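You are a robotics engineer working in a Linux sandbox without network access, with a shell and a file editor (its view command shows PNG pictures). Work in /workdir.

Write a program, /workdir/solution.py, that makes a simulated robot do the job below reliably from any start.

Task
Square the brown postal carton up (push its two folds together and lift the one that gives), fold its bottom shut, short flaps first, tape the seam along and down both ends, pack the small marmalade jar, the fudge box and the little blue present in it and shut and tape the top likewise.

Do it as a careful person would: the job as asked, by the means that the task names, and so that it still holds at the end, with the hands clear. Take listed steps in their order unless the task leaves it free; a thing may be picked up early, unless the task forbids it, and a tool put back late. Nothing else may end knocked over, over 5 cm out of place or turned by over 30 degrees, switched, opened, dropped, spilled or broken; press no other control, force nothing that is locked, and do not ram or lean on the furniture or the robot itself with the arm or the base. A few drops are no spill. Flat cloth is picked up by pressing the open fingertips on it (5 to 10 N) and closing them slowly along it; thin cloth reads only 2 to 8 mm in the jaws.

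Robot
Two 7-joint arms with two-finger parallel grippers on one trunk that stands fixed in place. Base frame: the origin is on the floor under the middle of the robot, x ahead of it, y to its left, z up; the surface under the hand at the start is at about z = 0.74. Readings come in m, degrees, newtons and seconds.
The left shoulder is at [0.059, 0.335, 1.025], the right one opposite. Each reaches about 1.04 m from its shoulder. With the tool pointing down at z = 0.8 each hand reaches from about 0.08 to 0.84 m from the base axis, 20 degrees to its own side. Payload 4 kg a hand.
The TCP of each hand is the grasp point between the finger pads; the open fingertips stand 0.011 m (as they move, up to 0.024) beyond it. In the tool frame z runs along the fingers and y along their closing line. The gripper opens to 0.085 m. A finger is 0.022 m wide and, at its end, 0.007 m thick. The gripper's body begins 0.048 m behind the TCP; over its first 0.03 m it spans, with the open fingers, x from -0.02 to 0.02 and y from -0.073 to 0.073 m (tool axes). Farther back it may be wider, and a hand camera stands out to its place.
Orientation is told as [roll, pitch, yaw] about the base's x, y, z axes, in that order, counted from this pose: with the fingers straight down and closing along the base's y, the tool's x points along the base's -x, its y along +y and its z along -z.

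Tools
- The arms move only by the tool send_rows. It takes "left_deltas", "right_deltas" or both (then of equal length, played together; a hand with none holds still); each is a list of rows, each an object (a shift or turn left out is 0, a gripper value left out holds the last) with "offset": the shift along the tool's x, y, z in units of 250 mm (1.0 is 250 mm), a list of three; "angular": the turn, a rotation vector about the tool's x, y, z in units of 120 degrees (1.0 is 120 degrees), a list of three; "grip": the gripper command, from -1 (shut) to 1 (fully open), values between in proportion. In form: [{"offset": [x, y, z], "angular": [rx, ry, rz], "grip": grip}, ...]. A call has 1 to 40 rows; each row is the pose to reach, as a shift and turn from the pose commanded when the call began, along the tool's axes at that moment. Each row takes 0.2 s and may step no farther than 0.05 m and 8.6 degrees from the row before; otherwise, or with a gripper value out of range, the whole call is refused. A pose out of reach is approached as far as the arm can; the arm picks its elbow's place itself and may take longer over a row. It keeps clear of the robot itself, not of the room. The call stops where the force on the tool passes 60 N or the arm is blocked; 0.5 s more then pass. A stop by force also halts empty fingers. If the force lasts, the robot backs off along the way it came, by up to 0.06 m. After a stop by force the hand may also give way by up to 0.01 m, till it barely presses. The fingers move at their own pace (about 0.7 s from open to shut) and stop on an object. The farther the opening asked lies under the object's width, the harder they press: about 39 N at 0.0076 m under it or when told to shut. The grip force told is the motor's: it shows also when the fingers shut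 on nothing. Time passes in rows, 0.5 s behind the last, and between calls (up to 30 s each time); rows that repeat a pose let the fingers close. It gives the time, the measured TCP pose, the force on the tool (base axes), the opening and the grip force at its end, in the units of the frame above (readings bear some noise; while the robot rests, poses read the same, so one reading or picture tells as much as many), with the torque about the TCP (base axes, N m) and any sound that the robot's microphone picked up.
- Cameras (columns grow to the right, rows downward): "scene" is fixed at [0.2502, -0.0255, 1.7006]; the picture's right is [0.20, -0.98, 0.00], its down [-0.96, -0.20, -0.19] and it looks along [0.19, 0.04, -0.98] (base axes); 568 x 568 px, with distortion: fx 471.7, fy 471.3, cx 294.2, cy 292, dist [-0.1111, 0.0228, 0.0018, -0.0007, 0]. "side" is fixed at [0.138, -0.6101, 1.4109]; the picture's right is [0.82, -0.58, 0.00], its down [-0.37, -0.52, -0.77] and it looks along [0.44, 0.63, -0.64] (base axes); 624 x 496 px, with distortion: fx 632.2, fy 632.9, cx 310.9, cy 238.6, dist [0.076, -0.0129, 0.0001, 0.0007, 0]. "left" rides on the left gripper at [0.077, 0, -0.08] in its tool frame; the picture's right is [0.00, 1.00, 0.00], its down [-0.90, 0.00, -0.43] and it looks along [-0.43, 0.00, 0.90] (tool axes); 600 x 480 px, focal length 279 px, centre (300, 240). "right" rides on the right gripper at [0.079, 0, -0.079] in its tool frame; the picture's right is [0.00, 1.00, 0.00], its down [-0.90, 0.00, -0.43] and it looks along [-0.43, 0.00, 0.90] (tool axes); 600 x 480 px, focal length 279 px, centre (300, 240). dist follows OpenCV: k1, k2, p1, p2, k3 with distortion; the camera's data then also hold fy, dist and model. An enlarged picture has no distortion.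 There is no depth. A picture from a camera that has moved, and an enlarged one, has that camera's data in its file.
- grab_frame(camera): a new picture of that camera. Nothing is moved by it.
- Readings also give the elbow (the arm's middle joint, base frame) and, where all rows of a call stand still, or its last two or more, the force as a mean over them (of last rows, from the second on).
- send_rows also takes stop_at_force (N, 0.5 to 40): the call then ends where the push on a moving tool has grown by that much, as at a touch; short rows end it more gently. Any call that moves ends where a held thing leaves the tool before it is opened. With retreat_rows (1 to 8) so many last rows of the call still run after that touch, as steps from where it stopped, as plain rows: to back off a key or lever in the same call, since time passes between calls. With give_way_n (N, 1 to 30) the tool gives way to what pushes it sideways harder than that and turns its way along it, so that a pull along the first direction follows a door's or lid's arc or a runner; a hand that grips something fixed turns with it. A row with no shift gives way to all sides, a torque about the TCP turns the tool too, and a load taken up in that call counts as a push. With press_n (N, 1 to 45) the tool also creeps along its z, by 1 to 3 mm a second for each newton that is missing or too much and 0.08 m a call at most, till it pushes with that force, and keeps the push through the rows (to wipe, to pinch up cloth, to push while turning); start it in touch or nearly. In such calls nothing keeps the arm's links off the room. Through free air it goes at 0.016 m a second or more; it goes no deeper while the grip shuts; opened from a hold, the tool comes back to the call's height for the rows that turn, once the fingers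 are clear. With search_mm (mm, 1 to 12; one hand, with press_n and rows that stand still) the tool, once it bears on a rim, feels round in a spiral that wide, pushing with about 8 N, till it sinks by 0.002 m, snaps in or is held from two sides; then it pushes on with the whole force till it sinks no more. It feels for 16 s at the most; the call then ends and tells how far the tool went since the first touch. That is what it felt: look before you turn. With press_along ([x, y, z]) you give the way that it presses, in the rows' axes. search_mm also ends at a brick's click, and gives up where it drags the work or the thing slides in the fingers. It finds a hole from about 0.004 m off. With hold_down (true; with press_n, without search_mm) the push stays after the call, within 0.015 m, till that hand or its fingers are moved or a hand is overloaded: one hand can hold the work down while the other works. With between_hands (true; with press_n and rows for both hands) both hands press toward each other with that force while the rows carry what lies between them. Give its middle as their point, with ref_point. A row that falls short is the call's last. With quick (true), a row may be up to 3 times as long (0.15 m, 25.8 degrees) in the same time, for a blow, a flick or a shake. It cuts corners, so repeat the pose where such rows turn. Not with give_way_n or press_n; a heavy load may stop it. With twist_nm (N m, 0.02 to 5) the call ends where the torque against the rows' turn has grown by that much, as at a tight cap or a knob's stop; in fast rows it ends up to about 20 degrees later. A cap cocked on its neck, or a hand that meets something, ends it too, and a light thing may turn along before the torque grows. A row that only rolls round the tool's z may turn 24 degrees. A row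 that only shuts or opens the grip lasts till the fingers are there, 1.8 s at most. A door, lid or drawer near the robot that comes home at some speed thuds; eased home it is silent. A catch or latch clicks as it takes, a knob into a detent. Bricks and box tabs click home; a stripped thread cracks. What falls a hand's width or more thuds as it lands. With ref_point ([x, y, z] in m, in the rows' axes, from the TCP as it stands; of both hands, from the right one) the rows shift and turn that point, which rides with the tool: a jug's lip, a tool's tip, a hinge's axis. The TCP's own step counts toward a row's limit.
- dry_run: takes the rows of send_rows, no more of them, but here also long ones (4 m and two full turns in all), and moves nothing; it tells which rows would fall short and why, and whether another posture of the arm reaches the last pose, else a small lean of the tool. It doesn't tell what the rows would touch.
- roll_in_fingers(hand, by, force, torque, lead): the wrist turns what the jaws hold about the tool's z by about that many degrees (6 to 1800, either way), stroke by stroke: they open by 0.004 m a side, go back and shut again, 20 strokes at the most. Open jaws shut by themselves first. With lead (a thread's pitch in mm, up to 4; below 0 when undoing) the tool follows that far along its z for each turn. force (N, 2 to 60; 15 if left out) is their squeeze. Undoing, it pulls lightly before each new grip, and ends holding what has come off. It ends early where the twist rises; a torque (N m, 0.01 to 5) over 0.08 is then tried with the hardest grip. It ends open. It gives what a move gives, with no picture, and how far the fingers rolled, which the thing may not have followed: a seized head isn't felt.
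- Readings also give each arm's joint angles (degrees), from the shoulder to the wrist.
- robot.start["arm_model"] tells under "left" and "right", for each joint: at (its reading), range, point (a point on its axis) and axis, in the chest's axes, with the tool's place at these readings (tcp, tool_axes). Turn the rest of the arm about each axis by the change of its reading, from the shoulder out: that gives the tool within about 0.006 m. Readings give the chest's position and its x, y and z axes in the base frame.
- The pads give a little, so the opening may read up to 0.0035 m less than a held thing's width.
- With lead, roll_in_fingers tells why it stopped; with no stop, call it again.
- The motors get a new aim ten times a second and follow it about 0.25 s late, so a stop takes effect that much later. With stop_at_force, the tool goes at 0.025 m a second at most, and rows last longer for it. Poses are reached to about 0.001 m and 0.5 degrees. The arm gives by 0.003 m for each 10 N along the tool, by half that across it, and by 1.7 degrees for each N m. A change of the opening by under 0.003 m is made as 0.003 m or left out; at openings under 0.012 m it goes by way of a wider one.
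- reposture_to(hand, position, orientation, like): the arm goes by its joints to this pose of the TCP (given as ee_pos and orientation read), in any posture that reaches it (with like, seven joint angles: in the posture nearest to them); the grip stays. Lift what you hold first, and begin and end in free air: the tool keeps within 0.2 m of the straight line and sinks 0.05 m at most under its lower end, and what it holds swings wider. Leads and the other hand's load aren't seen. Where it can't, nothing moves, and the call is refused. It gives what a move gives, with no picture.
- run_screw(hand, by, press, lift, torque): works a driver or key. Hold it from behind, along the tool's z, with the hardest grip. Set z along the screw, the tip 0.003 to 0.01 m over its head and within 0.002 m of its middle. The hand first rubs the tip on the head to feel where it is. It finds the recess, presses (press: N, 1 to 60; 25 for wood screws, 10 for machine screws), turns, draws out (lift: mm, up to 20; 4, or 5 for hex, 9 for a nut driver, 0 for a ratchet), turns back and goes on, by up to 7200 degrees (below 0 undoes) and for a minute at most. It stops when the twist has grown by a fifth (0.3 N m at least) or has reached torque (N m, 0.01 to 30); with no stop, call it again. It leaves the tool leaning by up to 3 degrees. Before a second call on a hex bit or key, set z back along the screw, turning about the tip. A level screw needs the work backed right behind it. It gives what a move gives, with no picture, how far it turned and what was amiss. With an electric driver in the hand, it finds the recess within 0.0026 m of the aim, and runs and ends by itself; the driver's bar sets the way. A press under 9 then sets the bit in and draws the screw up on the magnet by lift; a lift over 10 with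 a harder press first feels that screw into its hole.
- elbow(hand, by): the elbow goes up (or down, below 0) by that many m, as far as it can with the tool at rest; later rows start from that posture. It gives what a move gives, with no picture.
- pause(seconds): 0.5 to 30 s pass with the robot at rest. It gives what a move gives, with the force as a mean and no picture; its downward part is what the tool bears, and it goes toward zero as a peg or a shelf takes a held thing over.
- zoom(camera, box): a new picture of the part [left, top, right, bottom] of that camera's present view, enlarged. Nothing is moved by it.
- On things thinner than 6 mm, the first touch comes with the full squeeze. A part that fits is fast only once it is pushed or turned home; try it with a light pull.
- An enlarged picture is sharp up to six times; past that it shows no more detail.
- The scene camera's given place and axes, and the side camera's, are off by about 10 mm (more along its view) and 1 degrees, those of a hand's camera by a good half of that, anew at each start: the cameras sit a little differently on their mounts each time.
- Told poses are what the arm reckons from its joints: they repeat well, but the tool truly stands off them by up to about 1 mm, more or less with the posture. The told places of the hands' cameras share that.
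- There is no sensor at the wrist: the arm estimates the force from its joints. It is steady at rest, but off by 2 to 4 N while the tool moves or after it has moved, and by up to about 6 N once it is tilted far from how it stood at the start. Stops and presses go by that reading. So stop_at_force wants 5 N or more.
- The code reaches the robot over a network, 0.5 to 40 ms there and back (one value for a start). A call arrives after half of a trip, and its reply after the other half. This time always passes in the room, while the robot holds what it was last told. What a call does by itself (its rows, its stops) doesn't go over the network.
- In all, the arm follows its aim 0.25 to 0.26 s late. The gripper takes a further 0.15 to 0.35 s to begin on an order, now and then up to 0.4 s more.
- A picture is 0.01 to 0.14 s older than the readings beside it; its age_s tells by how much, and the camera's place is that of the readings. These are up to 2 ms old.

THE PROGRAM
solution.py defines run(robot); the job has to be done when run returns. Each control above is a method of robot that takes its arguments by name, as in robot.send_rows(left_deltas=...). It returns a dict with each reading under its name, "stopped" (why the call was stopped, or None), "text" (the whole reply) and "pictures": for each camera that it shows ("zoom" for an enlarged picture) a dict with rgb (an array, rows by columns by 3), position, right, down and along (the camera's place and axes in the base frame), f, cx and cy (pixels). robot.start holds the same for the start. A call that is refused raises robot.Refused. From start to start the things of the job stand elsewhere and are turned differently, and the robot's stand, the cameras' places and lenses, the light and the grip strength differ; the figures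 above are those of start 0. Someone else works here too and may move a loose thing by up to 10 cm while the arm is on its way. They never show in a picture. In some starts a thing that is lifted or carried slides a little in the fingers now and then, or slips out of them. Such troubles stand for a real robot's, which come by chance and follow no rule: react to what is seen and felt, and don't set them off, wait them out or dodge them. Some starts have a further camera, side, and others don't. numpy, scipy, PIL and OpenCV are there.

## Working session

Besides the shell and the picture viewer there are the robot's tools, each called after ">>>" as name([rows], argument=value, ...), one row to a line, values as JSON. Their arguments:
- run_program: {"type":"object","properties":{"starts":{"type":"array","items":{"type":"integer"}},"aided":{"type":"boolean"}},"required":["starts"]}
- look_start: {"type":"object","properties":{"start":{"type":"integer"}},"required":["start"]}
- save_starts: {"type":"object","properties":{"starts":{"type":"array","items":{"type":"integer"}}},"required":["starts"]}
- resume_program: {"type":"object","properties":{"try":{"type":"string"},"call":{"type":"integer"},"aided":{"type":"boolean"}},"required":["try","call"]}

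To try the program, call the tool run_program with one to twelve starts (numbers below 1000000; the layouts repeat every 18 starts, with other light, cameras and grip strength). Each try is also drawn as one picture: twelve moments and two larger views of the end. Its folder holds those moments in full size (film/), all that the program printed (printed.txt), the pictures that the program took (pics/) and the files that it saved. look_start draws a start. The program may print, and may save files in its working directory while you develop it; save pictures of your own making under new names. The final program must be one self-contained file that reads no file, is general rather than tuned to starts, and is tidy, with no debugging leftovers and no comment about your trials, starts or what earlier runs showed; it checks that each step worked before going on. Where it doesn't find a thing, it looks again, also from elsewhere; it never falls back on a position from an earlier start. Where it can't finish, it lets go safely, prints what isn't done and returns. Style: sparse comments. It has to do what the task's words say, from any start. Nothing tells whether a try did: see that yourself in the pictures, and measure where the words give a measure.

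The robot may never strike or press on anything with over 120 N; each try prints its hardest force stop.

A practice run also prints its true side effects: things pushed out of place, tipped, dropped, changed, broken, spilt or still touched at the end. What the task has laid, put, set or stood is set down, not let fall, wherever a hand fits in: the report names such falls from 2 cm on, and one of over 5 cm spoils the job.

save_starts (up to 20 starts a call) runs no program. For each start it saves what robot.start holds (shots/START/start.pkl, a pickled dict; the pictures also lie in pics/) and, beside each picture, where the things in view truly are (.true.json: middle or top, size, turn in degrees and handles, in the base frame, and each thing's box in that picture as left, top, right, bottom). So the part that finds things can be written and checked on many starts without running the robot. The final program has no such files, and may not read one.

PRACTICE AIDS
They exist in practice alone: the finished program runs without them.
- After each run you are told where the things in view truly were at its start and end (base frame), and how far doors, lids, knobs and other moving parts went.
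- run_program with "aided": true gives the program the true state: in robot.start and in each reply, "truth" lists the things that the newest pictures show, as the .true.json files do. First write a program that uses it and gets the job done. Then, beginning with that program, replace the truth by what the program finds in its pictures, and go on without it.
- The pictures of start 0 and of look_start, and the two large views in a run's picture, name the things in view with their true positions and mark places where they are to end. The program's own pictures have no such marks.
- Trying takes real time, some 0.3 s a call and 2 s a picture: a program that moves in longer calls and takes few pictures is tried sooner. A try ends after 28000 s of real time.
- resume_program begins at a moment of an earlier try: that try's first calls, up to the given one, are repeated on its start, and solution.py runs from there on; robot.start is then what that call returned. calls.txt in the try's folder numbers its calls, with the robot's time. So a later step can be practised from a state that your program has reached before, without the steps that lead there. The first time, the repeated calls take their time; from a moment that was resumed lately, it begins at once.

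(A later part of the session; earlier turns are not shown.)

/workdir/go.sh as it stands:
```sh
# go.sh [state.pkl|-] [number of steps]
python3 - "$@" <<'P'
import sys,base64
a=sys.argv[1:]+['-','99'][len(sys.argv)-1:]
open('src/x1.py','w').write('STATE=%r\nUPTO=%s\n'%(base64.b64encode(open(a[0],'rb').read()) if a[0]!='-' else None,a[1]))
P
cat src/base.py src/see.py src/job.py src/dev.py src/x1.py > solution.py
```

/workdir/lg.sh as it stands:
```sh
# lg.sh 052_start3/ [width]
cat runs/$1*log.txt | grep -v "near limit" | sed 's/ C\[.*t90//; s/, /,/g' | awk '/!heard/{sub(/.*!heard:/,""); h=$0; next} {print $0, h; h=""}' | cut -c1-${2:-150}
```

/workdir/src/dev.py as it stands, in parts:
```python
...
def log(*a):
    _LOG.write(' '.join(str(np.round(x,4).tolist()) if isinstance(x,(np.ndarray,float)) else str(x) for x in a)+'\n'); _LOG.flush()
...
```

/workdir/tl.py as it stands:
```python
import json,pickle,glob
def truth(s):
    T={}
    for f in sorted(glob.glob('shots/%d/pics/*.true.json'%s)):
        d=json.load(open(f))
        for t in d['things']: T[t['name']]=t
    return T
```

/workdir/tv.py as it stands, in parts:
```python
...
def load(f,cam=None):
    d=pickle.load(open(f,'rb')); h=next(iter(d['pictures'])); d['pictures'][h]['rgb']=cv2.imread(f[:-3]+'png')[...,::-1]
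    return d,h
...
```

```bash
cd /workdir && grep -n "thud" runs/054_start3/texts.txt | cut -c1-200; grep -n "clock: 689" -A14 runs/054_start3/texts.txt | cut -c1-200;  grep -n "clock: 692" -A14 runs/052_start3/texts.txt | cut -c1-200; tail -5 runs/052_start3/log.txt | cut -c1-250; ls runs | tail -12; cat runs/053*/log.txt | cut -c1-250 | tail -22
```

```text
476:clock: 689.4
477-left_ee_pos: [0.4636, -0.1037, 0.8795]
478-left_orientation: [-0.3, 35.7, 101.8]
479-left_wrist_force: [-2.3, 2.2, 2.8]
480-left_torque: [-0.18, -0.49, 0.05]
481-left_opening: 0.03
482-left_finger_force: 0.4
483-left_joint angles: [13.7, 39.9, -32.5, 103.4, -13.1, 14.4, 55.3]
484-left_elbow: [0.3211, 0.2731, 1.3499]
485-right_ee_pos: [0.4385, -0.3928, 1.0657]
486-right_orientation: [-0.8, -79.7, 77.9]
487-right_wrist_force: [0.6, -1.2, -1.8]
488-right_torque: [0.15, -0.11, 0.15]
489-right_opening: 0.0
490-right_finger_force: 22.2
424:clock: 692.6
425-left_ee_pos: [0.4644, -0.1034, 0.8795]
426-left_orientation: [-0.5, 35.6, 101.5]
427-left_wrist_force: [-2.4, 3.0, 2.4]
428-left_torque: [-0.25, -0.41, 0.09]
429-left_opening: 0.03
430-left_finger_force: 0.3
431-left_joint angles: [13.6, 39.9, -32.6, 103.3, -12.3, 14.5, 54.8]
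432-left_elbow: [0.3211, 0.2728, 1.35]
433-right_ee_pos: [0.3896, -0.4818, 0.8961]
434-right_orientation: [-0.1, -43.1, 150.7]
435-right_wrist_force: [1.2, -0.1, 0.3]
436-right_torque: [0.01, 0.04, 0.06]
437-right_opening: 0.0
438-right_finger_force: 21.9
   near limit [('right', [-80, 76, -48, 134, -11, 57, 13])]
   #271  !heard:snap
#271 [-0.116, -0.048, 38.0] [-0.0032, 0.0008, -0.0005] C[0.42, -0.102, 0.797] y12.0 t90  FL[-3, 5, 16] FR[-3, -1, -4] g[39, -16, 5]
#272 [-0.05, 0.06, 5.0] [0.0005, 0.0011, 0.0001] C[0.42, -0.102, 0.797] y12.0 t90  FL[-3, 5, 16] FR[1, 0, -8] g[37, -18, 5]
   #275  STOP row 6 (right hand): the held thing left the tool; the commanded 
047_start7
047_start8
048_start0
049_start11
050_start11
051_start11
052_start12
052_start3
053_start3
054_start2
054_start3
054_start7
#0 start gun [0.419, -0.477, 0.916] y-30.0 t45 FR[0.7, -1.1, -4.5] TR[0.07, 0.28, -0.06] op0.0220 q[-22, 46, 10, 73, -6, 106, 2] inhand [0.039, -0.017, 0.006]
#1  gun [0.419, -0.477, 0.916] y-30.0 t45 FR[0.7, -1.1, -4.5] TR[0.07, 0.28, -0.06] op0.0220 q[-22, 46, 10, 73, -6, 106, 2] inhand [0.039, -0.017, 0.006]
#3 28.2 gun [0.418, -0.477, 0.908] y-30.0 t45 FR[2.0, -0.5, -4.8] TR[0.11, 0.38, 0.12] op0.0220 q[-22, 46, 10, 74, -6, 105, 2] inhand [0.038, -0.017, 0.006]
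#5 27.7 gun [0.419, -0.477, 0.9] y-30.0 t45 FR[2.0, -0.2, -3.9] TR[-0.03, 0.25, 0.22] op0.0220 q[-22, 47, 10, 74, -6, 104, 2] inhand [0.039, -0.018, 0.006]
   #6  STOP row 1 (right hand): the held thing left the tool; the commanded 
   #7  STOP row 1 (right hand): the held thing left the tool; the commanded 
#9 22.2 gun [0.341, -0.526, 0.769] y16.0 t0 FR[0.8, -0.1, -1.9] TR[0.06, 0.07, 0.07] op0.0000 q[-22, 47, 10, 75, -7, 103, 2] inhand [0.093, 0.064, 0.125]
#11 21.4 gun [0.341, -0.526, 0.769] y16.0 t0 FR[1.0, -1.1, -0.7] TR[0.11, 0.08, 0.14] op0.0000 q[-22, 48, 10, 75, -7, 102, 2] inhand [0.087, 0.064, 0.119]
#13 22.1 gun [0.341, -0.526, 0.769] y16.0 t0 FR[1.2, -1.2, -0.7] TR[0.08, 0.13, -0.02] op0.0000 q[-22, 48, 10, 75, -7, 101, 2] inhand [0.082, 0.064, 0.113]
#15 22.2 gun [0.341, -0.526, 0.769] y16.0 t0 FR[0.8, -1.6, -0.4] TR[0.16, -0.03, 0.15] op0.0000 q[-22, 49, 10, 76, -7, 100, 2] inhand [0.077, 0.064, 0.107]
```

```bash
cd /workdir && cat > sm.sh <<'E'
# sm.sh run : short summary of the logs
for d in runs/$1*; do echo "### $d $(tail -1 $d/calls.txt) snaps $(grep -c snap $d/log.txt): $(head -c 150 $d/printed.txt)"; bash lg.sh $(basename $d)/ 200 | grep -E "SLIP|STOP|taped|jam|reach|thud|crack|placed|\] 0\.[0-6][0-9] |spot.*score 0\.[0-3]" | grep -v "force on the tool changed" | sed 's/FL\[.*FR\[[-0-9,]*\]//; s/ *[lrfb][tb]f=[-0-9]*//g; s/,approached as far as the arm can//; s/(1 is at the shoulder)//; s/  */ /g' | cut -c1-110 | tr '\n' '|'; echo; done
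E
bash sm.sh 054 | cut -c1-900; sh go.sh
```

```text
### runs/054_start2 308 722.7 s grab_frame snaps 2: The carton is packed, and taped shut at the bottom and the top.
 #17 fit [0.444,-0.272] [21.5,88.3,0.0] 0.66 err [0.7 2.4] yaw -69.0 shear 88 |taped [1.0,1.0,1.0,1.0] |#159 placed -0.0011 |#179 placed -0.0021 |#197 placed -0.0006 |taped [0.9103000164031982,1.0,1.0,1.0] |
### runs/054_start3 315 765.2 s reposture_to snaps 2: Stopped: the gun was not found. Not done: tape the top.
taped [1.0,1.0,1.0,1.0] |#159 placed 0.0047 |#178 placed -0.0007 |#196 placed 0.0029 |SLIP gun thud STOP ght hand): the held thing left the tool; the commanded pose is n| #291 spot gun [0.529,-0.448] 165 score 0.14 ease 49 err [100.8 67.5] 23 | #294 !right hand out of reach:row 22 (row 22: joint 6 at its end ; short by 0.004 m and 3.0 degrees) | #296 spot gun [0.641,-0.469] 141 score 0.32 ease 7 err [-0.9 15.1] -1 | #297 !right hand out of reach:row 4 (row 4: joint 6 at its end ; short by 0.019 m and 0.0 degrees) | #300 !right hand out of reach:row 23 (row 23: joint 6 at its end ; short by 0.002 m and 5.0 degrees) | #302 spot gun [0.641,-0.47] 141 score 0.32 ease 2 err [-1.2 15.4] -1 | #303 !right hand out of reach:row 4 (row 4: joint 6 at its end ; short by 0.027 m and 0.0 degrees) | #307 spot gun [0.641,-0.469] 142 score 0.31 ease 18 err [-0.7 15.5] -0 | #308 !right hand out of reach:r
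### runs/054_start7 279 673.2 s grab_frame snaps 2: The carton is packed, and taped shut at the bottom and the top.
taped [1.0,1.0,1.0,1.0] |#145 placed 0.0042 |#165 placed -0.0017 |#183 placed -0.0001 |taped [0.9998000264167786,1.0,1.0,1.0] |
```

>>> run_program(starts=[0,1,4,5,6,8], aided=true)

```text
start 0: the program ran to its end; ended at 31 s after 16 calls; force stops 0; side effects: none; picture: runs/055_start0/film.png
truly, at the start (base frame, m): brown postal carton middle [0.445, -0.061, 0.742], turned -125.0 degrees; small marmalade jar middle [0.358, 0.213, 0.772], turned 83.0 degrees; brown postal carton inside top [0.404, -0.033, 0.818], turned -125.0 degrees; fudge box middle [0.437, 0.204, 0.76], turned 86.0 degrees; little blue present middle [0.516, 0.195, 0.762], turned 81.0 degrees; red present tray middle [0.437, 0.204, 0.746], turned 83.0 degrees; brown postal carton back wall middle [0.359, -0.184, 0.751], turned to 178.0 degrees (shut 90.0, open 0.0); brown postal carton left wall middle [0.462, -0.036, 0.748], turned to 2.0 degrees (shut 90.0, open 0.0); brown postal carton back top flap middle [0.436, -0.238, 0.751], turned to 0.0 degrees (shut 90.0, open 0.0); brown postal carton left top flap middle [0.536, -0.088, 0.748], turned to 0.0 degrees (shut 90.0, open 0.0); brown postal carton front top flap middle [0.522, -0.114, 0.742], turned to 0.0 degrees (shut 90.0, open 0.0); brown postal carton right wall middle [0.342, -0.209, 0.744], turned to 2.0 degrees (shut 90.0, open 0.0); brown postal carton right top flap middle [0.416, -0.26, 0.744], turned to -0.0 degrees (shut 90.0, open 0.0); brown postal carton back bottom flap middle [0.282, -0.13, 0.751], turned to 0.0 degrees (shut 90.0, open 0.0); brown postal carton left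 bottom flap middle [0.388, 0.015, 0.748], turned to 0.0 degrees (shut 90.0, open 0.0); brown postal carton front bottom flap middle [0.368, -0.007, 0.742], turned to 0.0 degrees (shut 90.0, open 0.0)
truly, at the end (base frame, m): brown postal carton middle [0.445, -0.061, 0.742], turned -125.0 degrees; small marmalade jar middle [0.358, 0.213, 0.772], turned 83.0 degrees; brown postal carton inside top [0.404, -0.033, 0.818], turned -125.0 degrees; fudge box middle [0.437, 0.204, 0.76], turned 86.0 degrees; little blue present middle [0.516, 0.195, 0.762], turned 81.0 degrees; brown postal carton left bottom flap middle [0.388, 0.015, 0.748], turned to 0.0 degrees (shut 90.0, open 0.0); brown postal carton left wall middle [0.462, -0.036, 0.748], turned to 2.0 degrees (shut 90.0, open 0.0); brown postal carton front bottom flap middle [0.368, -0.007, 0.742], turned to 0.0 degrees (shut 90.0, open 0.0); brown postal carton right top flap middle [0.416, -0.26, 0.744], turned to -0.0 degrees (shut 90.0, open 0.0); red tape gun middle [0.398, -0.561, 0.769], turned 1.0 degrees; brown postal carton back top flap middle [0.436, -0.238, 0.751], turned to 0.0 degrees (shut 90.0, open 0.0); brown postal carton left top flap middle [0.536, -0.088, 0.748], turned to 0.0 degrees (shut 90.0, open 0.0); brown postal carton front top flap middle [0.522, -0.114, 0.742], turned to 0.0 degrees (shut 90.0, open 0.0); red present tray middle [0.437, 0.204, 0.746], turned 83.0 degrees; brown postal carton right wall middle [0.342, -0.209, 0.744], turned to 2.0 degrees (shut 90.0, open 0.0); brown postal carton back wall middle [0.359, -0.184, 0.751], turned to 178.0 degrees (shut 90.0, open 0.0)
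truly, parts that move: brown postal carton back wall turns from 90 (shut) to 0 (open) degrees: 178 at the start, 178 to 178 on the way, 178 at the end; brown postal carton left wall turns from 90 (shut) to 0 (open) degrees: 2 at the start, 2 to 2 on the way, 2 at the end; brown postal carton back top flap turns from 90 (shut) to 0 (open) degrees: 0 at the start, 0 to 0 on the way, 0 at the end; brown postal carton left top flap turns from 90 (shut) to 0 (open) degrees: 0 at the start, 0 to 0 on the way, 0 at the end; brown postal carton front top flap turns from 90 (shut) to 0 (open) degrees: 0 at the start, 0 to 0 on the way, 0 at the end; brown postal carton right wall turns from 90 (shut) to 0 (open) degrees: 2 at the start, 2 to 2 on the way, 2 at the end; brown postal carton right top flap turns from 90 (shut) to 0 (open) degrees: -0 at the start, -0 to -0 on the way, -0 at the end; brown postal carton back bottom flap turns from 90 (shut) to 0 (open) degrees: 0 at the start, 0 to 0 on the way, 0 at the end
Stopped: a pose is out of reach: row 13 (row 13: joint 4 at its end (1 is at the shoulder); short by 0.011 m and 0.0 degrees). Not done: square the carton, turn it bottom up, fold the bottom, tape the bottom, turn it upright, pack the jar, pack the fudge box, pack the present, fold the top, tape the top.

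start 1: the program ran to its end; ended at 660 s after 279 calls; force stops 0; side effects: none; picture: runs/055_start1/film.png
truly, at the start (base frame, m): brown postal carton middle [0.425, -0.196, 0.742], turned -92.0 degrees; small marmalade jar middle [0.585, 0.222, 0.772], turned -20.0 degrees; brown postal carton inside top [0.375, -0.194, 0.818], turned -92.0 degrees; fudge box middle [0.558, 0.146, 0.76], turned -17.0 degrees; little blue present middle [0.531, 0.071, 0.762], turned -22.0 degrees; red present tray middle [0.558, 0.146, 0.746], turned -20.0 degrees; brown postal carton back top flap middle [0.514, -0.348, 0.751], turned to 0.0 degrees (shut 90.0, open 0.0); brown postal carton right top flap middle [0.51, -0.378, 0.744], turned to -0.0 degrees (shut 90.0, open 0.0); brown postal carton back wall middle [0.421, -0.345, 0.751], turned to 178.0 degrees (shut 90.0, open 0.0); brown postal carton right wall middle [0.42, -0.376, 0.744], turned to 2.0 degrees (shut 90.0, open 0.0); red tape gun middle [0.498, -0.543, 0.769], turned -13.0 degrees; brown postal carton back bottom flap middle [0.327, -0.343, 0.751], turned to 0.0 degrees (shut 90.0, open 0.0); brown postal carton right bottom flap middle [0.33, -0.373, 0.744], turned to -0.0 degrees (shut 90.0, open 0.0); brown postal carton front top flap middle [0.519, -0.198, 0.742], turned to 0.0 degrees (shut 90.0, open 0.0); brown postal carton left top flap middle [0.516, -0.168, 0.748], turned to 0.0 degrees (shut 90.0, open 0.0); brown postal carton left wall middle [0.426, -0.165, 0.748], turned to 2.0 degrees (shut 90.0, open 0.0)
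truly, at the end (base frame, m): brown postal carton middle [0.422, -0.1, 0.797], turned 13.0 degrees; small marmalade jar middle [0.429, -0.176, 0.774], turned -49.0 degrees; brown postal carton inside top [0.438, -0.175, 0.748], turned 13.0 degrees; fudge box middle [0.478, -0.122, 0.763], turned 8.0 degrees; little blue present middle [0.501, -0.198, 0.765], turned 4.0 degrees; brown postal carton front top flap middle [0.43, -0.137, 0.853], turned to 90.3 degrees (shut 90.0, open 0.0); brown postal carton back top flap middle [0.446, -0.213, 0.853], turned to 90.2 degrees (shut 90.0, open 0.0); brown postal carton left top flap middle [0.371, -0.191, 0.849], turned to 90.0 degrees (shut 90.0, open 0.0); brown postal carton right top flap middle [0.505, -0.16, 0.849], turned to 90.0 degrees (shut 90.0, open 0.0); brown postal carton back wall middle [0.454, -0.25, 0.797], turned to 89.7 degrees (shut 90.0, open 0.0); brown postal carton left wall middle [0.334, -0.199, 0.797], turned to 90.3 degrees (shut 90.0, open 0.0); brown postal carton right wall middle [0.542, -0.152, 0.797], turned to 90.3 degrees (shut 90.0, open 0.0); red tape gun middle [0.501, -0.55, 0.769], turned -13.0 degrees; red present tray middle [0.558, 0.146, 0.746], turned -20.0 degrees; brown postal carton front bottom flap middle [0.43, -0.137, 0.742], turned to 90.0 degrees (shut 90.0, open 0.0); brown postal carton back bottom flap middle [0.446, -0.213, 0.742], turned to 90.0 degrees (shut 90.0, open 0.0)
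truly, parts that move: brown postal carton back top flap turns from 90 (shut) to 0 (open) degrees: 0 at the start, 0 to 90.3 on the way, 90.2 at the end; brown postal carton right top flap turns from 90 (shut) to 0 (open) degrees: -0 at the start, -0 to 141.5 on the way, 90 at the end; brown postal carton back wall turns from 90 (shut) to 0 (open) degrees: 178 at the start, 46.7 to 178 on the way, 89.7 at the end; brown postal carton right wall turns from 90 (shut) to 0 (open) degrees: 2 at the start, 2 to 133.3 on the way, 90.3 at the end; brown postal carton back bottom flap turns from 90 (shut) to 0 (open) degrees: 0 at the start, 0 to 90.3 on the way, 90 at the end; brown postal carton right bottom flap turns from 90 (shut) to 0 (open) degrees: -0 at the start, -0 to 143.2 on the way, 89.7 at the end; brown postal carton front top flap turns from 90 (shut) to 0 (open) degrees: 0 at the start, -1.4 to 90.3 on the way, 90.3 at the end; brown postal carton left top flap turns from 90 (shut) to 0 (open) degrees: 0 at the start, 0 to 139.2 on the way, 90 at the end
The carton is packed, and taped shut at the bottom and the top.

start 4: the program ran to its end; ended at 228 s after 93 calls; force stops 0; side effects: parcel gun is still touched; picture: runs/055_start4/film.png
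truly, at the start (base frame, m): brown postal carton middle [0.459, -0.113, 0.742], turned -82.0 degrees; small marmalade jar middle [0.483, 0.105, 0.772], turned 152.0 degrees; brown postal carton inside top [0.41, -0.119, 0.818], turned -82.0 degrees; fudge box middle [0.52, 0.176, 0.76], turned 155.0 degrees; little blue present middle [0.558, 0.247, 0.762], turned 150.0 degrees; brown postal carton back wall middle [0.479, -0.261, 0.751], turned to 178.0 degrees (shut 90.0, open 0.0); brown postal carton back top flap middle [0.572, -0.249, 0.751], turned to 0.0 degrees (shut 90.0, open 0.0); brown postal carton back bottom flap middle [0.386, -0.274, 0.751], turned to 0.0 degrees (shut 90.0, open 0.0); brown postal carton left wall middle [0.455, -0.083, 0.748], turned to 2.0 degrees (shut 90.0, open 0.0); brown postal carton front top flap middle [0.552, -0.1, 0.742], turned to 0.0 degrees (shut 90.0, open 0.0); brown postal carton front bottom flap middle [0.366, -0.125, 0.742], turned to 0.0 degrees (shut 90.0, open 0.0); brown postal carton left top flap middle [0.544, -0.071, 0.748], turned to 0.0 degrees (shut 90.0, open 0.0); brown postal carton left bottom flap middle [0.366, -0.095, 0.748], turned to 0.0 degrees (shut 90.0, open 0.0); red present tray middle [0.52, 0.176, 0.746], turned 152.0 degrees; carton leaflet middle [0.778, -0.097, 0.873], turned -90.0 degrees; red tape gun middle [0.437, -0.584, 0.769], turned 0.0 degrees
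truly, at the end (base frame, m): brown postal carton middle [0.419, -0.1, 0.871], turned -169.0 degrees; small marmalade jar middle [0.483, 0.105, 0.772], turned 152.0 degrees; brown postal carton inside top [0.434, -0.175, 0.921], turned -169.0 degrees; fudge box middle [0.52, 0.176, 0.76], turned 155.0 degrees; little blue present middle [0.558, 0.247, 0.762], turned 150.0 degrees; red tape gun middle [0.653, -0.349, 0.88], turned -140.0 degrees; brown postal carton front bottom flap middle [0.425, -0.13, 0.95], turned to 53.0 degrees (shut 90.0, open 0.0); brown postal carton right bottom flap middle [0.367, -0.188, 0.925], turned to 87.5 degrees (shut 90.0, open 0.0); brown postal carton back bottom flap middle [0.444, -0.221, 0.95], turned to 52.5 degrees (shut 90.0, open 0.0); brown postal carton left bottom flap middle [0.502, -0.163, 0.925], turned to 87.5 degrees (shut 90.0, open 0.0); brown postal carton right wall middle [0.329, -0.196, 0.871], turned to 90.4 degrees (shut 90.0, open 0.0); brown postal carton left wall middle [0.539, -0.155, 0.871], turned to 90.4 degrees (shut 90.0, open 0.0); brown postal carton back wall middle [0.45, -0.251, 0.871], turned to 89.6 degrees (shut 90.0, open 0.0); brown postal carton left top flap middle [0.539, -0.155, 0.782], turned to 0.0 degrees (shut 90.0, open 0.0); brown postal carton back top flap middle [0.449, -0.25, 0.778], turned to 1.5 degrees (shut 90.0, open 0.0); carton leaflet middle [0.732, -0.069, 0.873], turned -103.0 degrees
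truly, parts that move: brown postal carton back wall turns from 90 (shut) to 0 (open) degrees: 178 at the start, 47.4 to 178 on the way, 89.6 at the end; brown postal carton back top flap turns from 90 (shut) to 0 (open) degrees: 0 at the start, 0 to 1.6 on the way, 1.5 at the end; brown postal carton back bottom flap turns from 90 (shut) to 0 (open) degrees: 0 at the start, 0 to 90.3 on the way, 52.5 at the end; brown postal carton left wall turns from 90 (shut) to 0 (open) degrees: 2 at the start, 2 to 132.6 on the way, 90.4 at the end; brown postal carton front top flap turns from 90 (shut) to 0 (open) degrees: 0 at the start, -0.1 to 0.9 on the way, 0.7 at the end; brown postal carton front bottom flap turns from 90 (shut) to 0 (open) degrees: 0 at the start, 0 to 90 on the way, 53 at the end; brown postal carton left top flap turns from 90 (shut) to 0 (open) degrees: 0 at the start, 0 to 0 on the way, 0 at the end; brown postal carton left bottom flap turns from 90 (shut) to 0 (open) degrees: 0 at the start, 0 to 139.3 on the way, 87.5 at the end
Stopped: a pose is out of reach: row 1 (row 1: joint 7 at its end (1 is at the shoulder); short by 0.006 m and 3.0 degrees). Not done: tape the bottom, turn it upright, pack the jar, pack the fudge box, pack the present, fold the top, tape the top.

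start 5: the program ran to its end; ended at 656 s after 271 calls; force stops 0; side effects: none; picture: runs/055_start5/film.png
truly, at the start (base frame, m): brown postal carton middle [0.517, -0.19, 0.742], turned -88.0 degrees; small marmalade jar middle [0.444, 0.112, 0.772], turned 111.0 degrees; brown postal carton inside top [0.468, -0.192, 0.818], turned -88.0 degrees; fudge box middle [0.518, 0.141, 0.76], turned 114.0 degrees; little blue present middle [0.592, 0.17, 0.762], turned 109.0 degrees; brown postal carton left wall middle [0.516, -0.16, 0.748], turned to 2.0 degrees (shut 90.0, open 0.0); brown postal carton back wall middle [0.524, -0.34, 0.751], turned to 178.0 degrees (shut 90.0, open 0.0); brown postal carton front bottom flap middle [0.424, -0.194, 0.742], turned to 0.0 degrees (shut 90.0, open 0.0); brown postal carton left bottom flap middle [0.426, -0.163, 0.748], turned to 0.0 degrees (shut 90.0, open 0.0); brown postal carton back bottom flap middle [0.43, -0.344, 0.751], turned to 0.0 degrees (shut 90.0, open 0.0); brown postal carton left top flap middle [0.606, -0.156, 0.748], turned to 0.0 degrees (shut 90.0, open 0.0); brown postal carton front top flap middle [0.611, -0.186, 0.742], turned to 0.0 degrees (shut 90.0, open 0.0); brown postal carton back top flap middle [0.617, -0.336, 0.751], turned to 0.0 degrees (shut 90.0, open 0.0); red present tray middle [0.518, 0.141, 0.746], turned 111.0 degrees; carton leaflet middle [0.86, -0.27, 0.873], turned -90.0 degrees; red tape gun middle [0.52, -0.61, 0.769], turned 0.0 degrees
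truly, at the end (base frame, m): brown postal carton middle [0.423, -0.102, 0.797], turned 13.0 degrees; small marmalade jar middle [0.431, -0.178, 0.774], turned 82.0 degrees; brown postal carton inside top [0.441, -0.177, 0.748], turned 13.0 degrees; fudge box middle [0.477, -0.124, 0.763], turned -172.0 degrees; little blue present middle [0.503, -0.199, 0.765], turned -176.0 degrees; brown postal carton back top flap middle [0.449, -0.215, 0.853], turned to 90.3 degrees (shut 90.0, open 0.0); brown postal carton front top flap middle [0.432, -0.139, 0.853], turned to 90.3 degrees (shut 90.0, open 0.0); brown postal carton left top flap middle [0.374, -0.194, 0.849], turned to 90.0 degrees (shut 90.0, open 0.0); brown postal carton right top flap middle [0.507, -0.161, 0.849], turned to 90.0 degrees (shut 90.0, open 0.0); brown postal carton back wall middle [0.457, -0.252, 0.797], turned to 89.5 degrees (shut 90.0, open 0.0); brown postal carton left wall middle [0.336, -0.202, 0.797], turned to 90.5 degrees (shut 90.0, open 0.0); brown postal carton right wall middle [0.544, -0.152, 0.797], turned to 90.5 degrees (shut 90.0, open 0.0); red present tray middle [0.518, 0.141, 0.746], turned 111.0 degrees; brown postal carton back bottom flap middle [0.449, -0.215, 0.742], turned to 90.0 degrees (shut 90.0, open 0.0); brown postal carton front bottom flap middle [0.432, -0.139, 0.742], turned to 90.0 degrees (shut 90.0, open 0.0); brown postal carton left bottom flap middle [0.374, -0.194, 0.745], turned to 89.7 degrees (shut 90.0, open 0.0)
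truly, parts that move: brown postal carton left wall turns from 90 (shut) to 0 (open) degrees: 2 at the start, 2 to 133.2 on the way, 90.5 at the end; brown postal carton back wall turns from 90 (shut) to 0 (open) degrees: 178 at the start, 46.8 to 178 on the way, 89.5 at the end; brown postal carton front bottom flap turns from 90 (shut) to 0 (open) degrees: 0 at the start, 0 to 90.2 on the way, 90 at the end; brown postal carton left bottom flap turns from 90 (shut) to 0 (open) degrees: 0 at the start, 0 to 140.2 on the way, 89.7 at the end; brown postal carton back bottom flap turns from 90 (shut) to 0 (open) degrees: 0 at the start, 0 to 90.3 on the way, 90 at the end; brown postal carton left top flap turns from 90 (shut) to 0 (open) degrees: 0 at the start, 0 to 143.2 on the way, 90 at the end; brown postal carton front top flap turns from 90 (shut) to 0 (open) degrees: 0 at the start, -1.5 to 90.3 on the way, 90.3 at the end; brown postal carton back top flap turns from 90 (shut) to 0 (open) degrees: 0 at the start, -0.2 to 90.3 on the way, 90.3 at the end
The carton is packed, and taped shut at the bottom and the top.

start 6: the program ran to its end; ended at 666 s after 280 calls; force stops 0; side effects: none; picture: runs/055_start6/film.png
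truly, at the start (base frame, m): brown postal carton middle [0.518, -0.213, 0.742], turned -90.0 degrees; small marmalade jar middle [0.648, 0.141, 0.772], turned -21.0 degrees; brown postal carton inside top [0.468, -0.213, 0.818], turned -90.0 degrees; fudge box middle [0.619, 0.066, 0.76], turned -18.0 degrees; little blue present middle [0.59, -0.009, 0.762], turned -23.0 degrees; brown postal carton back wall middle [0.519, -0.363, 0.751], turned to 178.0 degrees (shut 90.0, open 0.0); brown postal carton back top flap middle [0.613, -0.362, 0.751], turned to 0.0 degrees (shut 90.0, open 0.0); brown postal carton back bottom flap middle [0.425, -0.364, 0.751], turned to 0.0 degrees (shut 90.0, open 0.0); brown postal carton right bottom flap middle [0.429, -0.394, 0.744], turned to -0.0 degrees (shut 90.0, open 0.0); brown postal carton left wall middle [0.518, -0.183, 0.748], turned to 2.0 degrees (shut 90.0, open 0.0); brown postal carton front top flap middle [0.612, -0.212, 0.742], turned to 0.0 degrees (shut 90.0, open 0.0); brown postal carton front bottom flap middle [0.424, -0.214, 0.742], turned to 0.0 degrees (shut 90.0, open 0.0); brown postal carton left top flap middle [0.608, -0.182, 0.748], turned to 0.0 degrees (shut 90.0, open 0.0); brown postal carton left bottom flap middle [0.428, -0.184, 0.748], turned to 0.0 degrees (shut 90.0, open 0.0); red tape gun middle [0.544, -0.638, 0.769], turned 2.0 degrees; red present tray middle [0.619, 0.066, 0.746], turned -21.0 degrees
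truly, at the end (base frame, m): brown postal carton middle [0.42, -0.1, 0.797], turned 13.0 degrees; small marmalade jar middle [0.432, -0.177, 0.772], turned -4.0 degrees; brown postal carton inside top [0.437, -0.174, 0.748], turned 13.0 degrees; fudge box middle [0.476, -0.121, 0.763], turned 8.0 degrees; little blue present middle [0.501, -0.195, 0.765], turned 3.0 degrees; brown postal carton front top flap middle [0.428, -0.137, 0.853], turned to 90.3 degrees (shut 90.0, open 0.0); brown postal carton back top flap middle [0.444, -0.212, 0.853], turned to 90.2 degrees (shut 90.0, open 0.0); brown postal carton right top flap middle [0.503, -0.159, 0.849], turned to 90.0 degrees (shut 90.0, open 0.0); brown postal carton left top flap middle [0.369, -0.19, 0.849], turned to 90.0 degrees (shut 90.0, open 0.0); brown postal carton back wall middle [0.453, -0.25, 0.797], turned to 89.7 degrees (shut 90.0, open 0.0); brown postal carton left wall middle [0.332, -0.198, 0.797], turned to 90.3 degrees (shut 90.0, open 0.0); brown postal carton right wall middle [0.541, -0.151, 0.797], turned to 90.3 degrees (shut 90.0, open 0.0); brown postal carton front bottom flap middle [0.428, -0.137, 0.742], turned to 90.0 degrees (shut 90.0, open 0.0); brown postal carton back bottom flap middle [0.444, -0.212, 0.742], turned to 90.0 degrees (shut 90.0, open 0.0); red present tray middle [0.619, 0.066, 0.746], turned -21.0 degrees; brown postal carton right bottom flap middle [0.503, -0.159, 0.745], turned to 89.7 degrees (shut 90.0, open 0.0)
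truly, parts that move: brown postal carton back wall turns from 90 (shut) to 0 (open) degrees: 178 at the start, 47.1 to 178 on the way, 89.7 at the end; brown postal carton back top flap turns from 90 (shut) to 0 (open) degrees: 0 at the start, 0 to 90.3 on the way, 90.2 at the end; brown postal carton back bottom flap turns from 90 (shut) to 0 (open) degrees: 0 at the start, 0 to 90.3 on the way, 90 at the end; brown postal carton right bottom flap turns from 90 (shut) to 0 (open) degrees: -0 at the start, -0 to 141.8 on the way, 89.7 at the end; brown postal carton left wall turns from 90 (shut) to 0 (open) degrees: 2 at the start, 2 to 132.9 on the way, 90.3 at the end; brown postal carton front top flap turns from 90 (shut) to 0 (open) degrees: 0 at the start, -1.6 to 90.3 on the way, 90.3 at the end; brown postal carton front bottom flap turns from 90 (shut) to 0 (open) degrees: 0 at the start, 0 to 90.3 on the way, 90 at the end; brown postal carton left top flap turns from 90 (shut) to 0 (open) degrees: 0 at the start, 0 to 138.8 on the way, 90 at the end
The carton is packed, and taped shut at the bottom and the top.

start 8: the program ran to its end; ended at 683 s after 281 calls; force stops 0; side effects: none; picture: runs/055_start8/film.png
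truly, at the start (base frame, m): brown postal carton middle [0.364, -0.075, 0.742], turned -86.0 degrees; small marmalade jar middle [0.323, 0.216, 0.772], turned 109.0 degrees; brown postal carton inside top [0.315, -0.078, 0.818], turned -86.0 degrees; fudge box middle [0.399, 0.242, 0.76], turned 112.0 degrees; little blue present middle [0.474, 0.268, 0.762], turned 107.0 degrees; red present tray middle [0.399, 0.242, 0.746], turned 109.0 degrees; brown postal carton back top flap middle [0.468, -0.217, 0.751], turned to 0.0 degrees (shut 90.0, open 0.0); brown postal carton back wall middle [0.375, -0.224, 0.751], turned to 178.0 degrees (shut 90.0, open 0.0); brown postal carton front top flap middle [0.458, -0.068, 0.742], turned to 0.0 degrees (shut 90.0, open 0.0); brown postal carton left top flap middle [0.452, -0.038, 0.748], turned to 0.0 degrees (shut 90.0, open 0.0); brown postal carton right top flap middle [0.467, -0.248, 0.744], turned to -0.0 degrees (shut 90.0, open 0.0); brown postal carton left wall middle [0.362, -0.045, 0.748], turned to 2.0 degrees (shut 90.0, open 0.0); brown postal carton right wall middle [0.377, -0.254, 0.744], turned to 2.0 degrees (shut 90.0, open 0.0); brown postal carton back bottom flap middle [0.281, -0.231, 0.751], turned to 0.0 degrees (shut 90.0, open 0.0); brown postal carton front bottom flap middle [0.271, -0.081, 0.742], turned to 0.0 degrees (shut 90.0, open 0.0); brown postal carton left bottom flap middle [0.272, -0.051, 0.748], turned to 0.0 degrees (shut 90.0, open 0.0)
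truly, at the end (base frame, m): brown postal carton middle [0.423, -0.1, 0.797], turned 13.0 degrees; small marmalade jar middle [0.434, -0.175, 0.772], turned 82.0 degrees; brown postal carton inside top [0.44, -0.175, 0.748], turned 13.0 degrees; fudge box middle [0.479, -0.12, 0.763], turned 7.0 degrees; little blue present middle [0.505, -0.2, 0.765], turned 2.0 degrees; brown postal carton back top flap middle [0.448, -0.213, 0.853], turned to 90.1 degrees (shut 90.0, open 0.0); brown postal carton front top flap middle [0.432, -0.137, 0.853], turned to 90.3 degrees (shut 90.0, open 0.0); brown postal carton left top flap middle [0.373, -0.191, 0.849], turned to 90.0 degrees (shut 90.0, open 0.0); brown postal carton right top flap middle [0.507, -0.159, 0.849], turned to 90.0 degrees (shut 90.0, open 0.0); brown postal carton back wall middle [0.456, -0.25, 0.797], turned to 89.7 degrees (shut 90.0, open 0.0); red tape gun middle [0.416, -0.517, 0.769], turned 12.0 degrees; brown postal carton left wall middle [0.336, -0.199, 0.797], turned to 90.3 degrees (shut 90.0, open 0.0); brown postal carton right wall middle [0.544, -0.151, 0.797], turned to 90.3 degrees (shut 90.0, open 0.0); brown postal carton back bottom flap middle [0.448, -0.213, 0.742], turned to 90.0 degrees (shut 90.0, open 0.0); brown postal carton front bottom flap middle [0.432, -0.137, 0.742], turned to 90.0 degrees (shut 90.0, open 0.0); brown postal carton left bottom flap middle [0.373, -0.191, 0.745], turned to 89.7 degrees (shut 90.0, open 0.0)
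truly, parts that move: brown postal carton back top flap turns from 90 (shut) to 0 (open) degrees: 0 at the start, 0 to 90.3 on the way, 90.1 at the end; brown postal carton back wall turns from 90 (shut) to 0 (open) degrees: 178 at the start, 47 to 178 on the way, 89.7 at the end; brown postal carton front top flap turns from 90 (shut) to 0 (open) degrees: 0 at the start, -1.3 to 90.3 on the way, 90.3 at the end; brown postal carton left top flap turns from 90 (shut) to 0 (open) degrees: 0 at the start, 0 to 142.9 on the way, 90 at the end; brown postal carton right top flap turns from 90 (shut) to 0 (open) degrees: -0 at the start, -0 to 139.5 on the way, 90 at the end; brown postal carton left wall turns from 90 (shut) to 0 (open) degrees: 2 at the start, 2 to 133 on the way, 90.3 at the end; brown postal carton right wall turns from 90 (shut) to 0 (open) degrees: 2 at the start, 2 to 133 on the way, 90.3 at the end; brown postal carton back bottom flap turns from 90 (shut) to 0 (open) degrees: 0 at the start, 0 to 90.3 on the way, 90 at the end
The carton is packed, and taped shut at the bottom and the top.
```

```bash
cd /workdir; bash sm.sh 055 | cut -c1-700; bash lg.sh 055_start0/ 170; grep "near limit" runs/055_start0/log.txt; bash lg.sh 055_start4/ 150 | sed -n '1,4p;/tape the bottom/,$p'
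```

```text
### runs/055_start0 16 30.7 s send_rows snaps 0: Stopped: a pose is out of reach: row 13 (row 13: joint 4 at its end (1 is at the shoulder); short by 0.011 m and 0.0 degrees). Not done: square the ca
 #13 !right hand out of reach:row 13 (row 13: joint 4 at its end ; short by 0.011 m and 0.0 degrees) |
### runs/055_start1 279 660.3 s grab_frame snaps 2: The carton is packed, and taped shut at the bottom and the top.
 #58 STOP row 3 (left hand): the held thing left the tool; the commanded p | #65 spot gun [0.47,-0.559] -13 score 0.39 ease 0 err [-0.9 -4.8] 0 |taped [1.0,1.0,1.0,1.0] |#145 placed -0.0031 |#164 placed -0.003 |#181 placed -0.0016 |taped [1.0,1.0,1.0,1.0] |
### runs/055_start4 93 228.3 s send_rows snaps 0: Stopped: a pose is out of reach: row 1 (row 1: joint 7 at its end (1 is at the shoulder); short by 0.006 m and 3.0 degrees). Not done: tape the bottom
 #15 fit [0.469,-0.187] [8.0,88.2,0.0] 0.68 err [-0.1 -0.4] yaw -82.0 shear 88 |SLIP gun thud STOP ght hand): the held thing left the tool; the commanded pose is n| #73 spot gun [0.58,-0.417] 2 score 0.14 ease 3 err [100. 80.1] -152 | #76 !right hand out of reach:row 26 (row 26: joint 6 at its end ; short by 0.039 m and 1.0 degrees) | #86 !right hand out of reach:row 26 (row 26: joint 7 at its end ; short by 0.006 m and 3.0 degrees) | #87 !right hand out of reach:row 1 (row 1: joint 7 at its end ; short by 0.006 m and 3.0 degrees) | #88 !right hand out of reach:row 1 (row 1: joint 7 at its end ; short by 0.006 m and 3.0 degrees) | #89 !right hand out of reach:row 1 (row 1: joint 7 at its end
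### runs/055_start5 271 656.1 s grab_frame snaps 2: The carton is packed, and taped shut at the bottom and the top.
taped [1.0,1.0,1.0,1.0] |#141 placed -0.0007 |#160 placed -0.0014 |#177 placed -0.0001 |taped [1.0,1.0,1.0,1.0] |
### runs/055_start6 280 665.8 s grab_frame snaps 2: The carton is packed, and taped shut at the bottom and the top.
taped [0.9995999932289124,1.0,1.0,1.0] |#147 placed -0.0024 |#166 placed -0.0029 |#183 placed -0.002 |taped [0.9990000128746033,1.0,1.0,1.0] |
### runs/055_start8 281 682.5 s grab_frame snaps 2: The carton is packed, and taped shut at the bottom and the top.
 #15 fit [0.371,-0.152] [4.4,88.5,0.0] 0.58 err [ 1.3 -2.7] yaw -86.0 shear 88 | #54 fit [0.435,-0.172] [12.9,-0.8,52.4] 0.68 err [0.1 0.3] yaw -167.0 shear 0 | #63 spot gun [0.395,-0.541] 11 score 0.35 ease 0 err [-0.8 -2.7] 1 |taped [1.0,1.0,1.0,0.9998999834060669] | #137 STOP row 5 (left hand): the held thing left the tool; the commanded p |#137 placed 0.0574 |SLIP jar |#149 placed -0.0009 |#169 placed 0.0013 |#187 placed 0.0055 | #234 spot gun [0.397,-0.541] 12 score 0.38 ease 0 err [-0.2 -2.9] 1 |taped [0.9980999827384949,1.0,1.0,1.0] |
== find the things #2 0.0 
survey 0.9784 [0.4013,-0.1225,0.741,-34.8676,0.0,0.0002,-0.001,0.3127,0.2172,0.1097,0.0021,0.0086,-0.0022,-0.3985,0.4684,0.1757] 
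leaflet [0.644,-0.17,-14.0] 0.7831413 
work [0.435,-0.175] 0.0 
== square the carton #12 16.4 
   #13  !right hand out of reach,approached as far as the arm can:row 13 (row 13: joint 4 at its end (1 is at the shoulder); short by 0.011 m and 0.0 degrees) 
== find the things #2 0.0 
survey 0.9964 [0.4692,-0.1869,0.7405,7.4629,0.0016,0.0004,0.0025,-0.2201,-0.4348,0.2569,-0.0032,-0.0061,-0.0038,-0.3512,-0.5849,0.2093] 
leaflet [0.683,-0.094,-1.0] 0.7996918 
work [0.435,-0.175] 0.0001 
== tape the bottom #54 146.8 
#58 hold   FL[1,0,9] FR[-2,0,-2] 
  #60 spot gun [0.414,-0.602] 1 score 0.78 ease 62 err [-0.2 -1. ] 1 
  #63 spot gun [0.416,-0.603] 1 score 0.51 ease 0 err [ 1.8 -2. ] 1 
#64 grasp 0.022 20.9  FL[2,0,9] FR[-1,0,-1] g[36,-17,5] 
hub [-0.1058,0.0568,0.024,0.949,0.4396,0.0] 0.9759 
SLIP gun thud STOP ght hand): the held thing left the tool; the commanded pose is n
  #73 spot gun [0.58,-0.417] 2 score 0.14 ease 3 err [100.   80.1] -152 
   #76  !right hand out of reach,approached as far as the arm can:row 26 (row 26: joint 6 at its end (1 is at the shoulder); short by 0.039 m and 1.0 
  #78 spot gun [0.703,-0.389] 154 score 0.64 ease -153 err [1.7 1.4] -0 
  #80 spot gun [0.703,-0.39] 154 score 0.67 ease -98 err [1.5 1.9] -1 
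  #83 spot gun [0.704,-0.388] 154 score 0.44 ease 0 err [0.8 0.1] -1 
#84 grasp 0.022 21.0 bbf=52 fbf=53 lbf=88 rbf=88 FL[0,-1,3] FR[-2,-2,-1] g[34,-17,4] 
hub [-0.1054,0.0585,0.0254,0.3085,3.8096,0.0] 0.6977 
   #86  !right hand out of reach,approached as far as the arm can:row 26 (row 26: joint 7 at its end (1 is at the shoulder); short by 0.006 m and 3.0 
   #87  !right hand out of reach,approached as far as the arm can:row 1 (row 1: joint 7 at its end (1 is at the shoulder); short by 0.006 m and 3.0 de
   #88  !right hand out of reach,approached as far as the arm can:row 1 (row 1: joint 7 at its end (1 is at the shoulder); short by 0.006 m and 3.0 de
   #89  !right hand out of reach,approached as far as the arm can:row 1 (row 1: joint 7 at its end (1 is at the shoulder); short by 0.006 m and 3.0 de
   #90  !right hand out of reach,approached as far as the arm can:row 5 (row 5: joint 7 at its end (1 is at the shoulder); short by 0.011 m and 1.0 de
   #91  !right hand out of reach,approached as far as the arm can:row 3 (row 3: joint 7 at its end (1 is at the shoulder); short by 0.008 m and 1.0 de
   #92  !right hand out of reach,approached as far as the arm can:row 2 (row 2: joint 7 at its end (1 is at the shoulder); short by 0.007 m and 0.0 de
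   #93  !right hand out of reach,approached as far as the arm can:row 1 (row 1: joint 7 at its end (1 is at the shoulder); short by 0.005 m and 0.0 de
```

View /workdir/runs/055_start4/film.png

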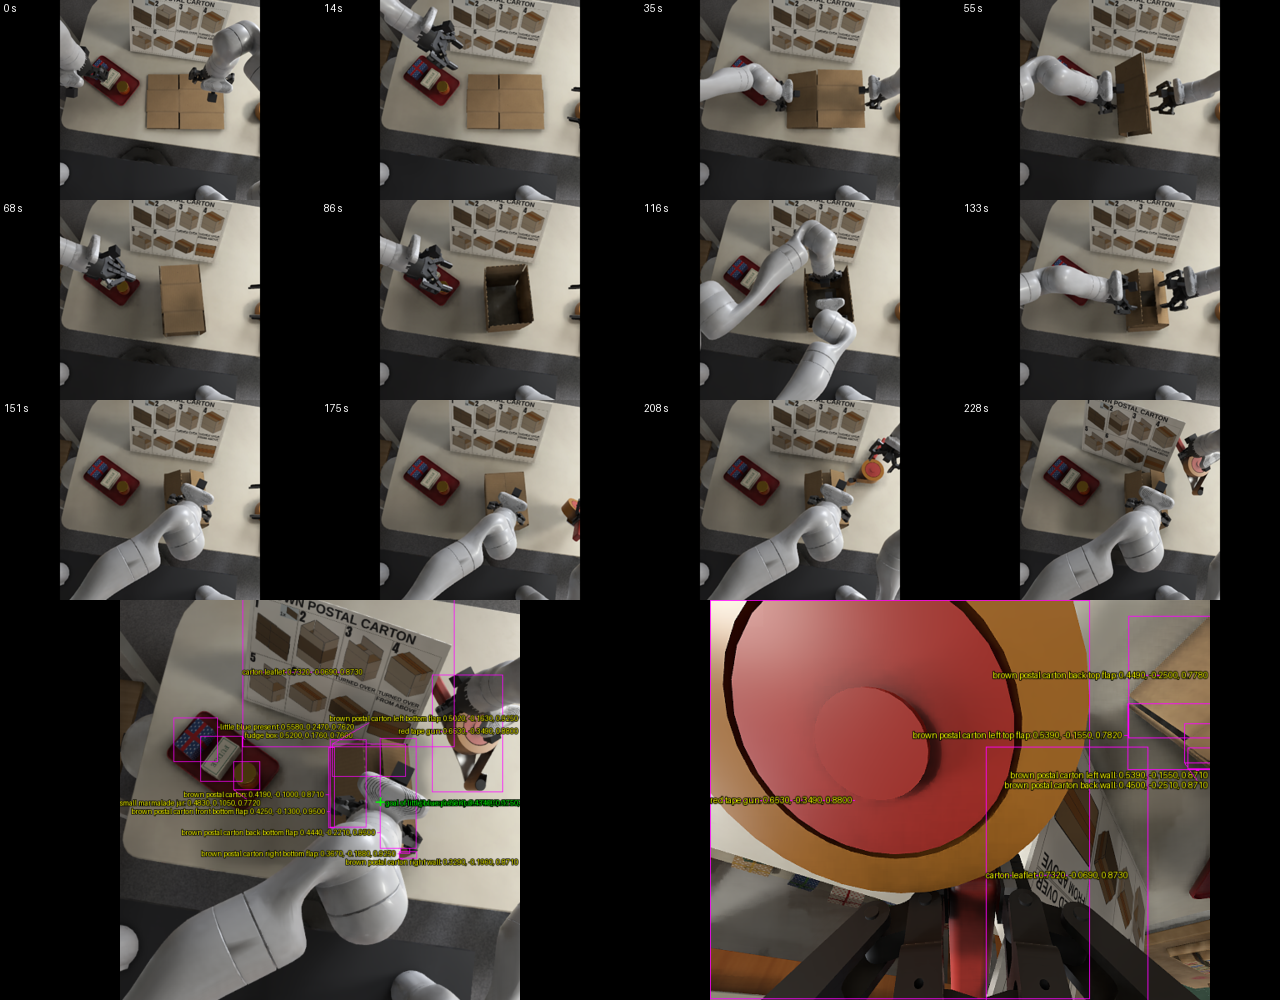

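```bash
cd /workdir && cat tv.py | head -50; cat ed.py; ls shots | tr '\n' ' '; python3 - <<'P'
import json,glob
for s in range(18):
    T={}
    for f in glob.glob(f'shots/{s}/pics/*.true.json'):
        d=json.load(open(f))
        for t in (d if isinstance(d,list) else d.get('things',d.get('truth'))): T[t['name']]=t
    g=lambda n:(T[n]['centre'][:2],T[n].get('yaw')) if n in T else None
    print(s,g('brown postal carton'),g('red tape gun'),g('carton leaflet'),g('red present tray'))
P
```

```text
import pickle,time
exec(open('src/base.py').read()); exec(open('src/see.py').read())
from tl import truth
NAMES={'jar':'small marmalade jar','fudge box':'fudge box','present':'little blue present','gun':'red tape gun','carton':'brown postal carton'}
def true_pose(T,n):
    t=T[NAMES[n]]; F=flat(*t['centre'][:2],.74,t['yaw'])
    if n=='carton': return F@flat(.075,0,0,90)
    if n=='gun': return F@flat(-.023,-.017,0,0)
    return F
def start_views(s):
    d=pickle.load(open('shots/%d/start.pkl'%s,'rb'))
    return [View(d,h,Camera(d['pictures'][h])) for h in HANDS]
def crop(v,name,T,k=0,size=300):
    rad,_,patches=LOOKS[name]; G=grid(rad,2*rad/size)
    im=np.clip(sample(v.rgb,v.project(apply(T,G+patches[k][1]*Z))),0,255).astype(np.uint8)[...,::-1].copy()
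    for c,h,sh in patches:
        m=(sh(G)<0).astype(np.uint8); e=(m-cv2.erode(m,np.ones((3,3))))>0
        e&=(np.add.outer(np.arange(len(G)),np.arange(len(G)))%6<2); im[e]=(0,255,0)
    return im[:size,:size]
import glob
def load(f,cam=None):
    d=pickle.load(open(f,'rb')); h=next(iter(d['pictures'])); d['pictures'][h]['rgb']=cv2.imread(f[:-3]+'png')[...,::-1]
    return d,h
def draw(v,parts,colour,reach=4):
    im=np.clip(v.rgb,0,255).astype(np.uint8)[...,::-1].copy(); im[v.clear<.5]//=2
    w,n,found,_=v.outline(parts,colour,reach)
    for p in v.project(parts): cv2.polylines(im,[cv2.convexHull((p*16).astype(np.int32))],True,(255,80,0),1,cv2.LINE_AA,4)
    for u in found: cv2.circle(im,tuple(u.round().astype(int).tolist()),1,(0,255,0),-1)
    return im
class Ed:
    def __init__(s,f): s.f=f; s.s=open(f).read()
    def rep(s,a,b):
        assert s.s.count(a)==1,(a,s.s.count(a)); s.s=s.s.replace(a,b)
    def between(s,a,b,new):
        i=s.s.index(a); j=s.s.index(b,i) if b else len(s.s); s.s=s.s[:i]+new+s.s[j:]
    def save(s): open(s.f,'w').write(s.s)
0 1 10 11 12 13 14 15 16 17 2 3 4 5 6 7 8 9 0 ([0.445, -0.061], -125.0) None None ([0.437, 0.204], 83.0)
1 ([0.425, -0.196], -92.0) ([0.498, -0.543], -13.0) None ([0.558, 0.146], -20.0)
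2 ([0.416, -0.205], -69.0) None ([0.72, -0.241], -72.0) ([0.413, 0.112], -167.0)
3 ([0.384, -0.184], -104.0) ([0.393, -0.651], 15.0) ([0.729, -0.222], -102.0) ([0.4, 0.105], 122.0)
4 ([0.459, -0.113], -82.0) ([0.437, -0.584], 0.0) ([0.778, -0.097], -90.0) ([0.52, 0.176], 152.0)
5 ([0.517, -0.19], -88.0) ([0.52, -0.61], 0.0) ([0.86, -0.27], -90.0) ([0.518, 0.141], 111.0)
6 ([0.518, -0.213], -90.0) ([0.544, -0.638], 2.0) None ([0.619, 0.066], -21.0)
7 ([0.4, -0.215], -90.0) None None ([0.336, 0.134], -164.0)
8 ([0.364, -0.075], -86.0) None None ([0.399, 0.242], 109.0)
9 ([0.452, -0.157], -80.0) None None ([0.448, 0.125], -121.0)
10 ([0.352, -0.153], -55.0) None None ([0.36, 0.176], -35.0)
11 ([0.4, -0.115], -90.0) None ([0.76, -0.17], -90.0) ([0.387, 0.108], -97.0)
12 ([0.434, -0.282], -80.0) ([0.433, -0.675], -4.0) None ([0.339, 0.048], -29.0)
13 ([0.333, -0.223], -95.0) ([0.431, -0.559], 1.0) ([0.775, -0.181], -91.0) ([0.414, 0.068], 46.0)
14 ([0.361, -0.257], -60.0) ([0.448, -0.627], 15.0) None ([0.396, 0.05], -69.0)
15 ([0.354, -0.076], -52.0) ([0.445, -0.465], 18.0) ([0.777, -0.072], -101.0) ([0.378, 0.243], -29.0)
16 ([0.469, -0.112], -94.0) None ([0.81, -0.12], -90.0) ([0.557, 0.301], 158.0)
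17 ([0.56, -0.154], -71.0) ([0.529, -0.506], -27.0) None ([0.608, 0.111], -84.0)
```

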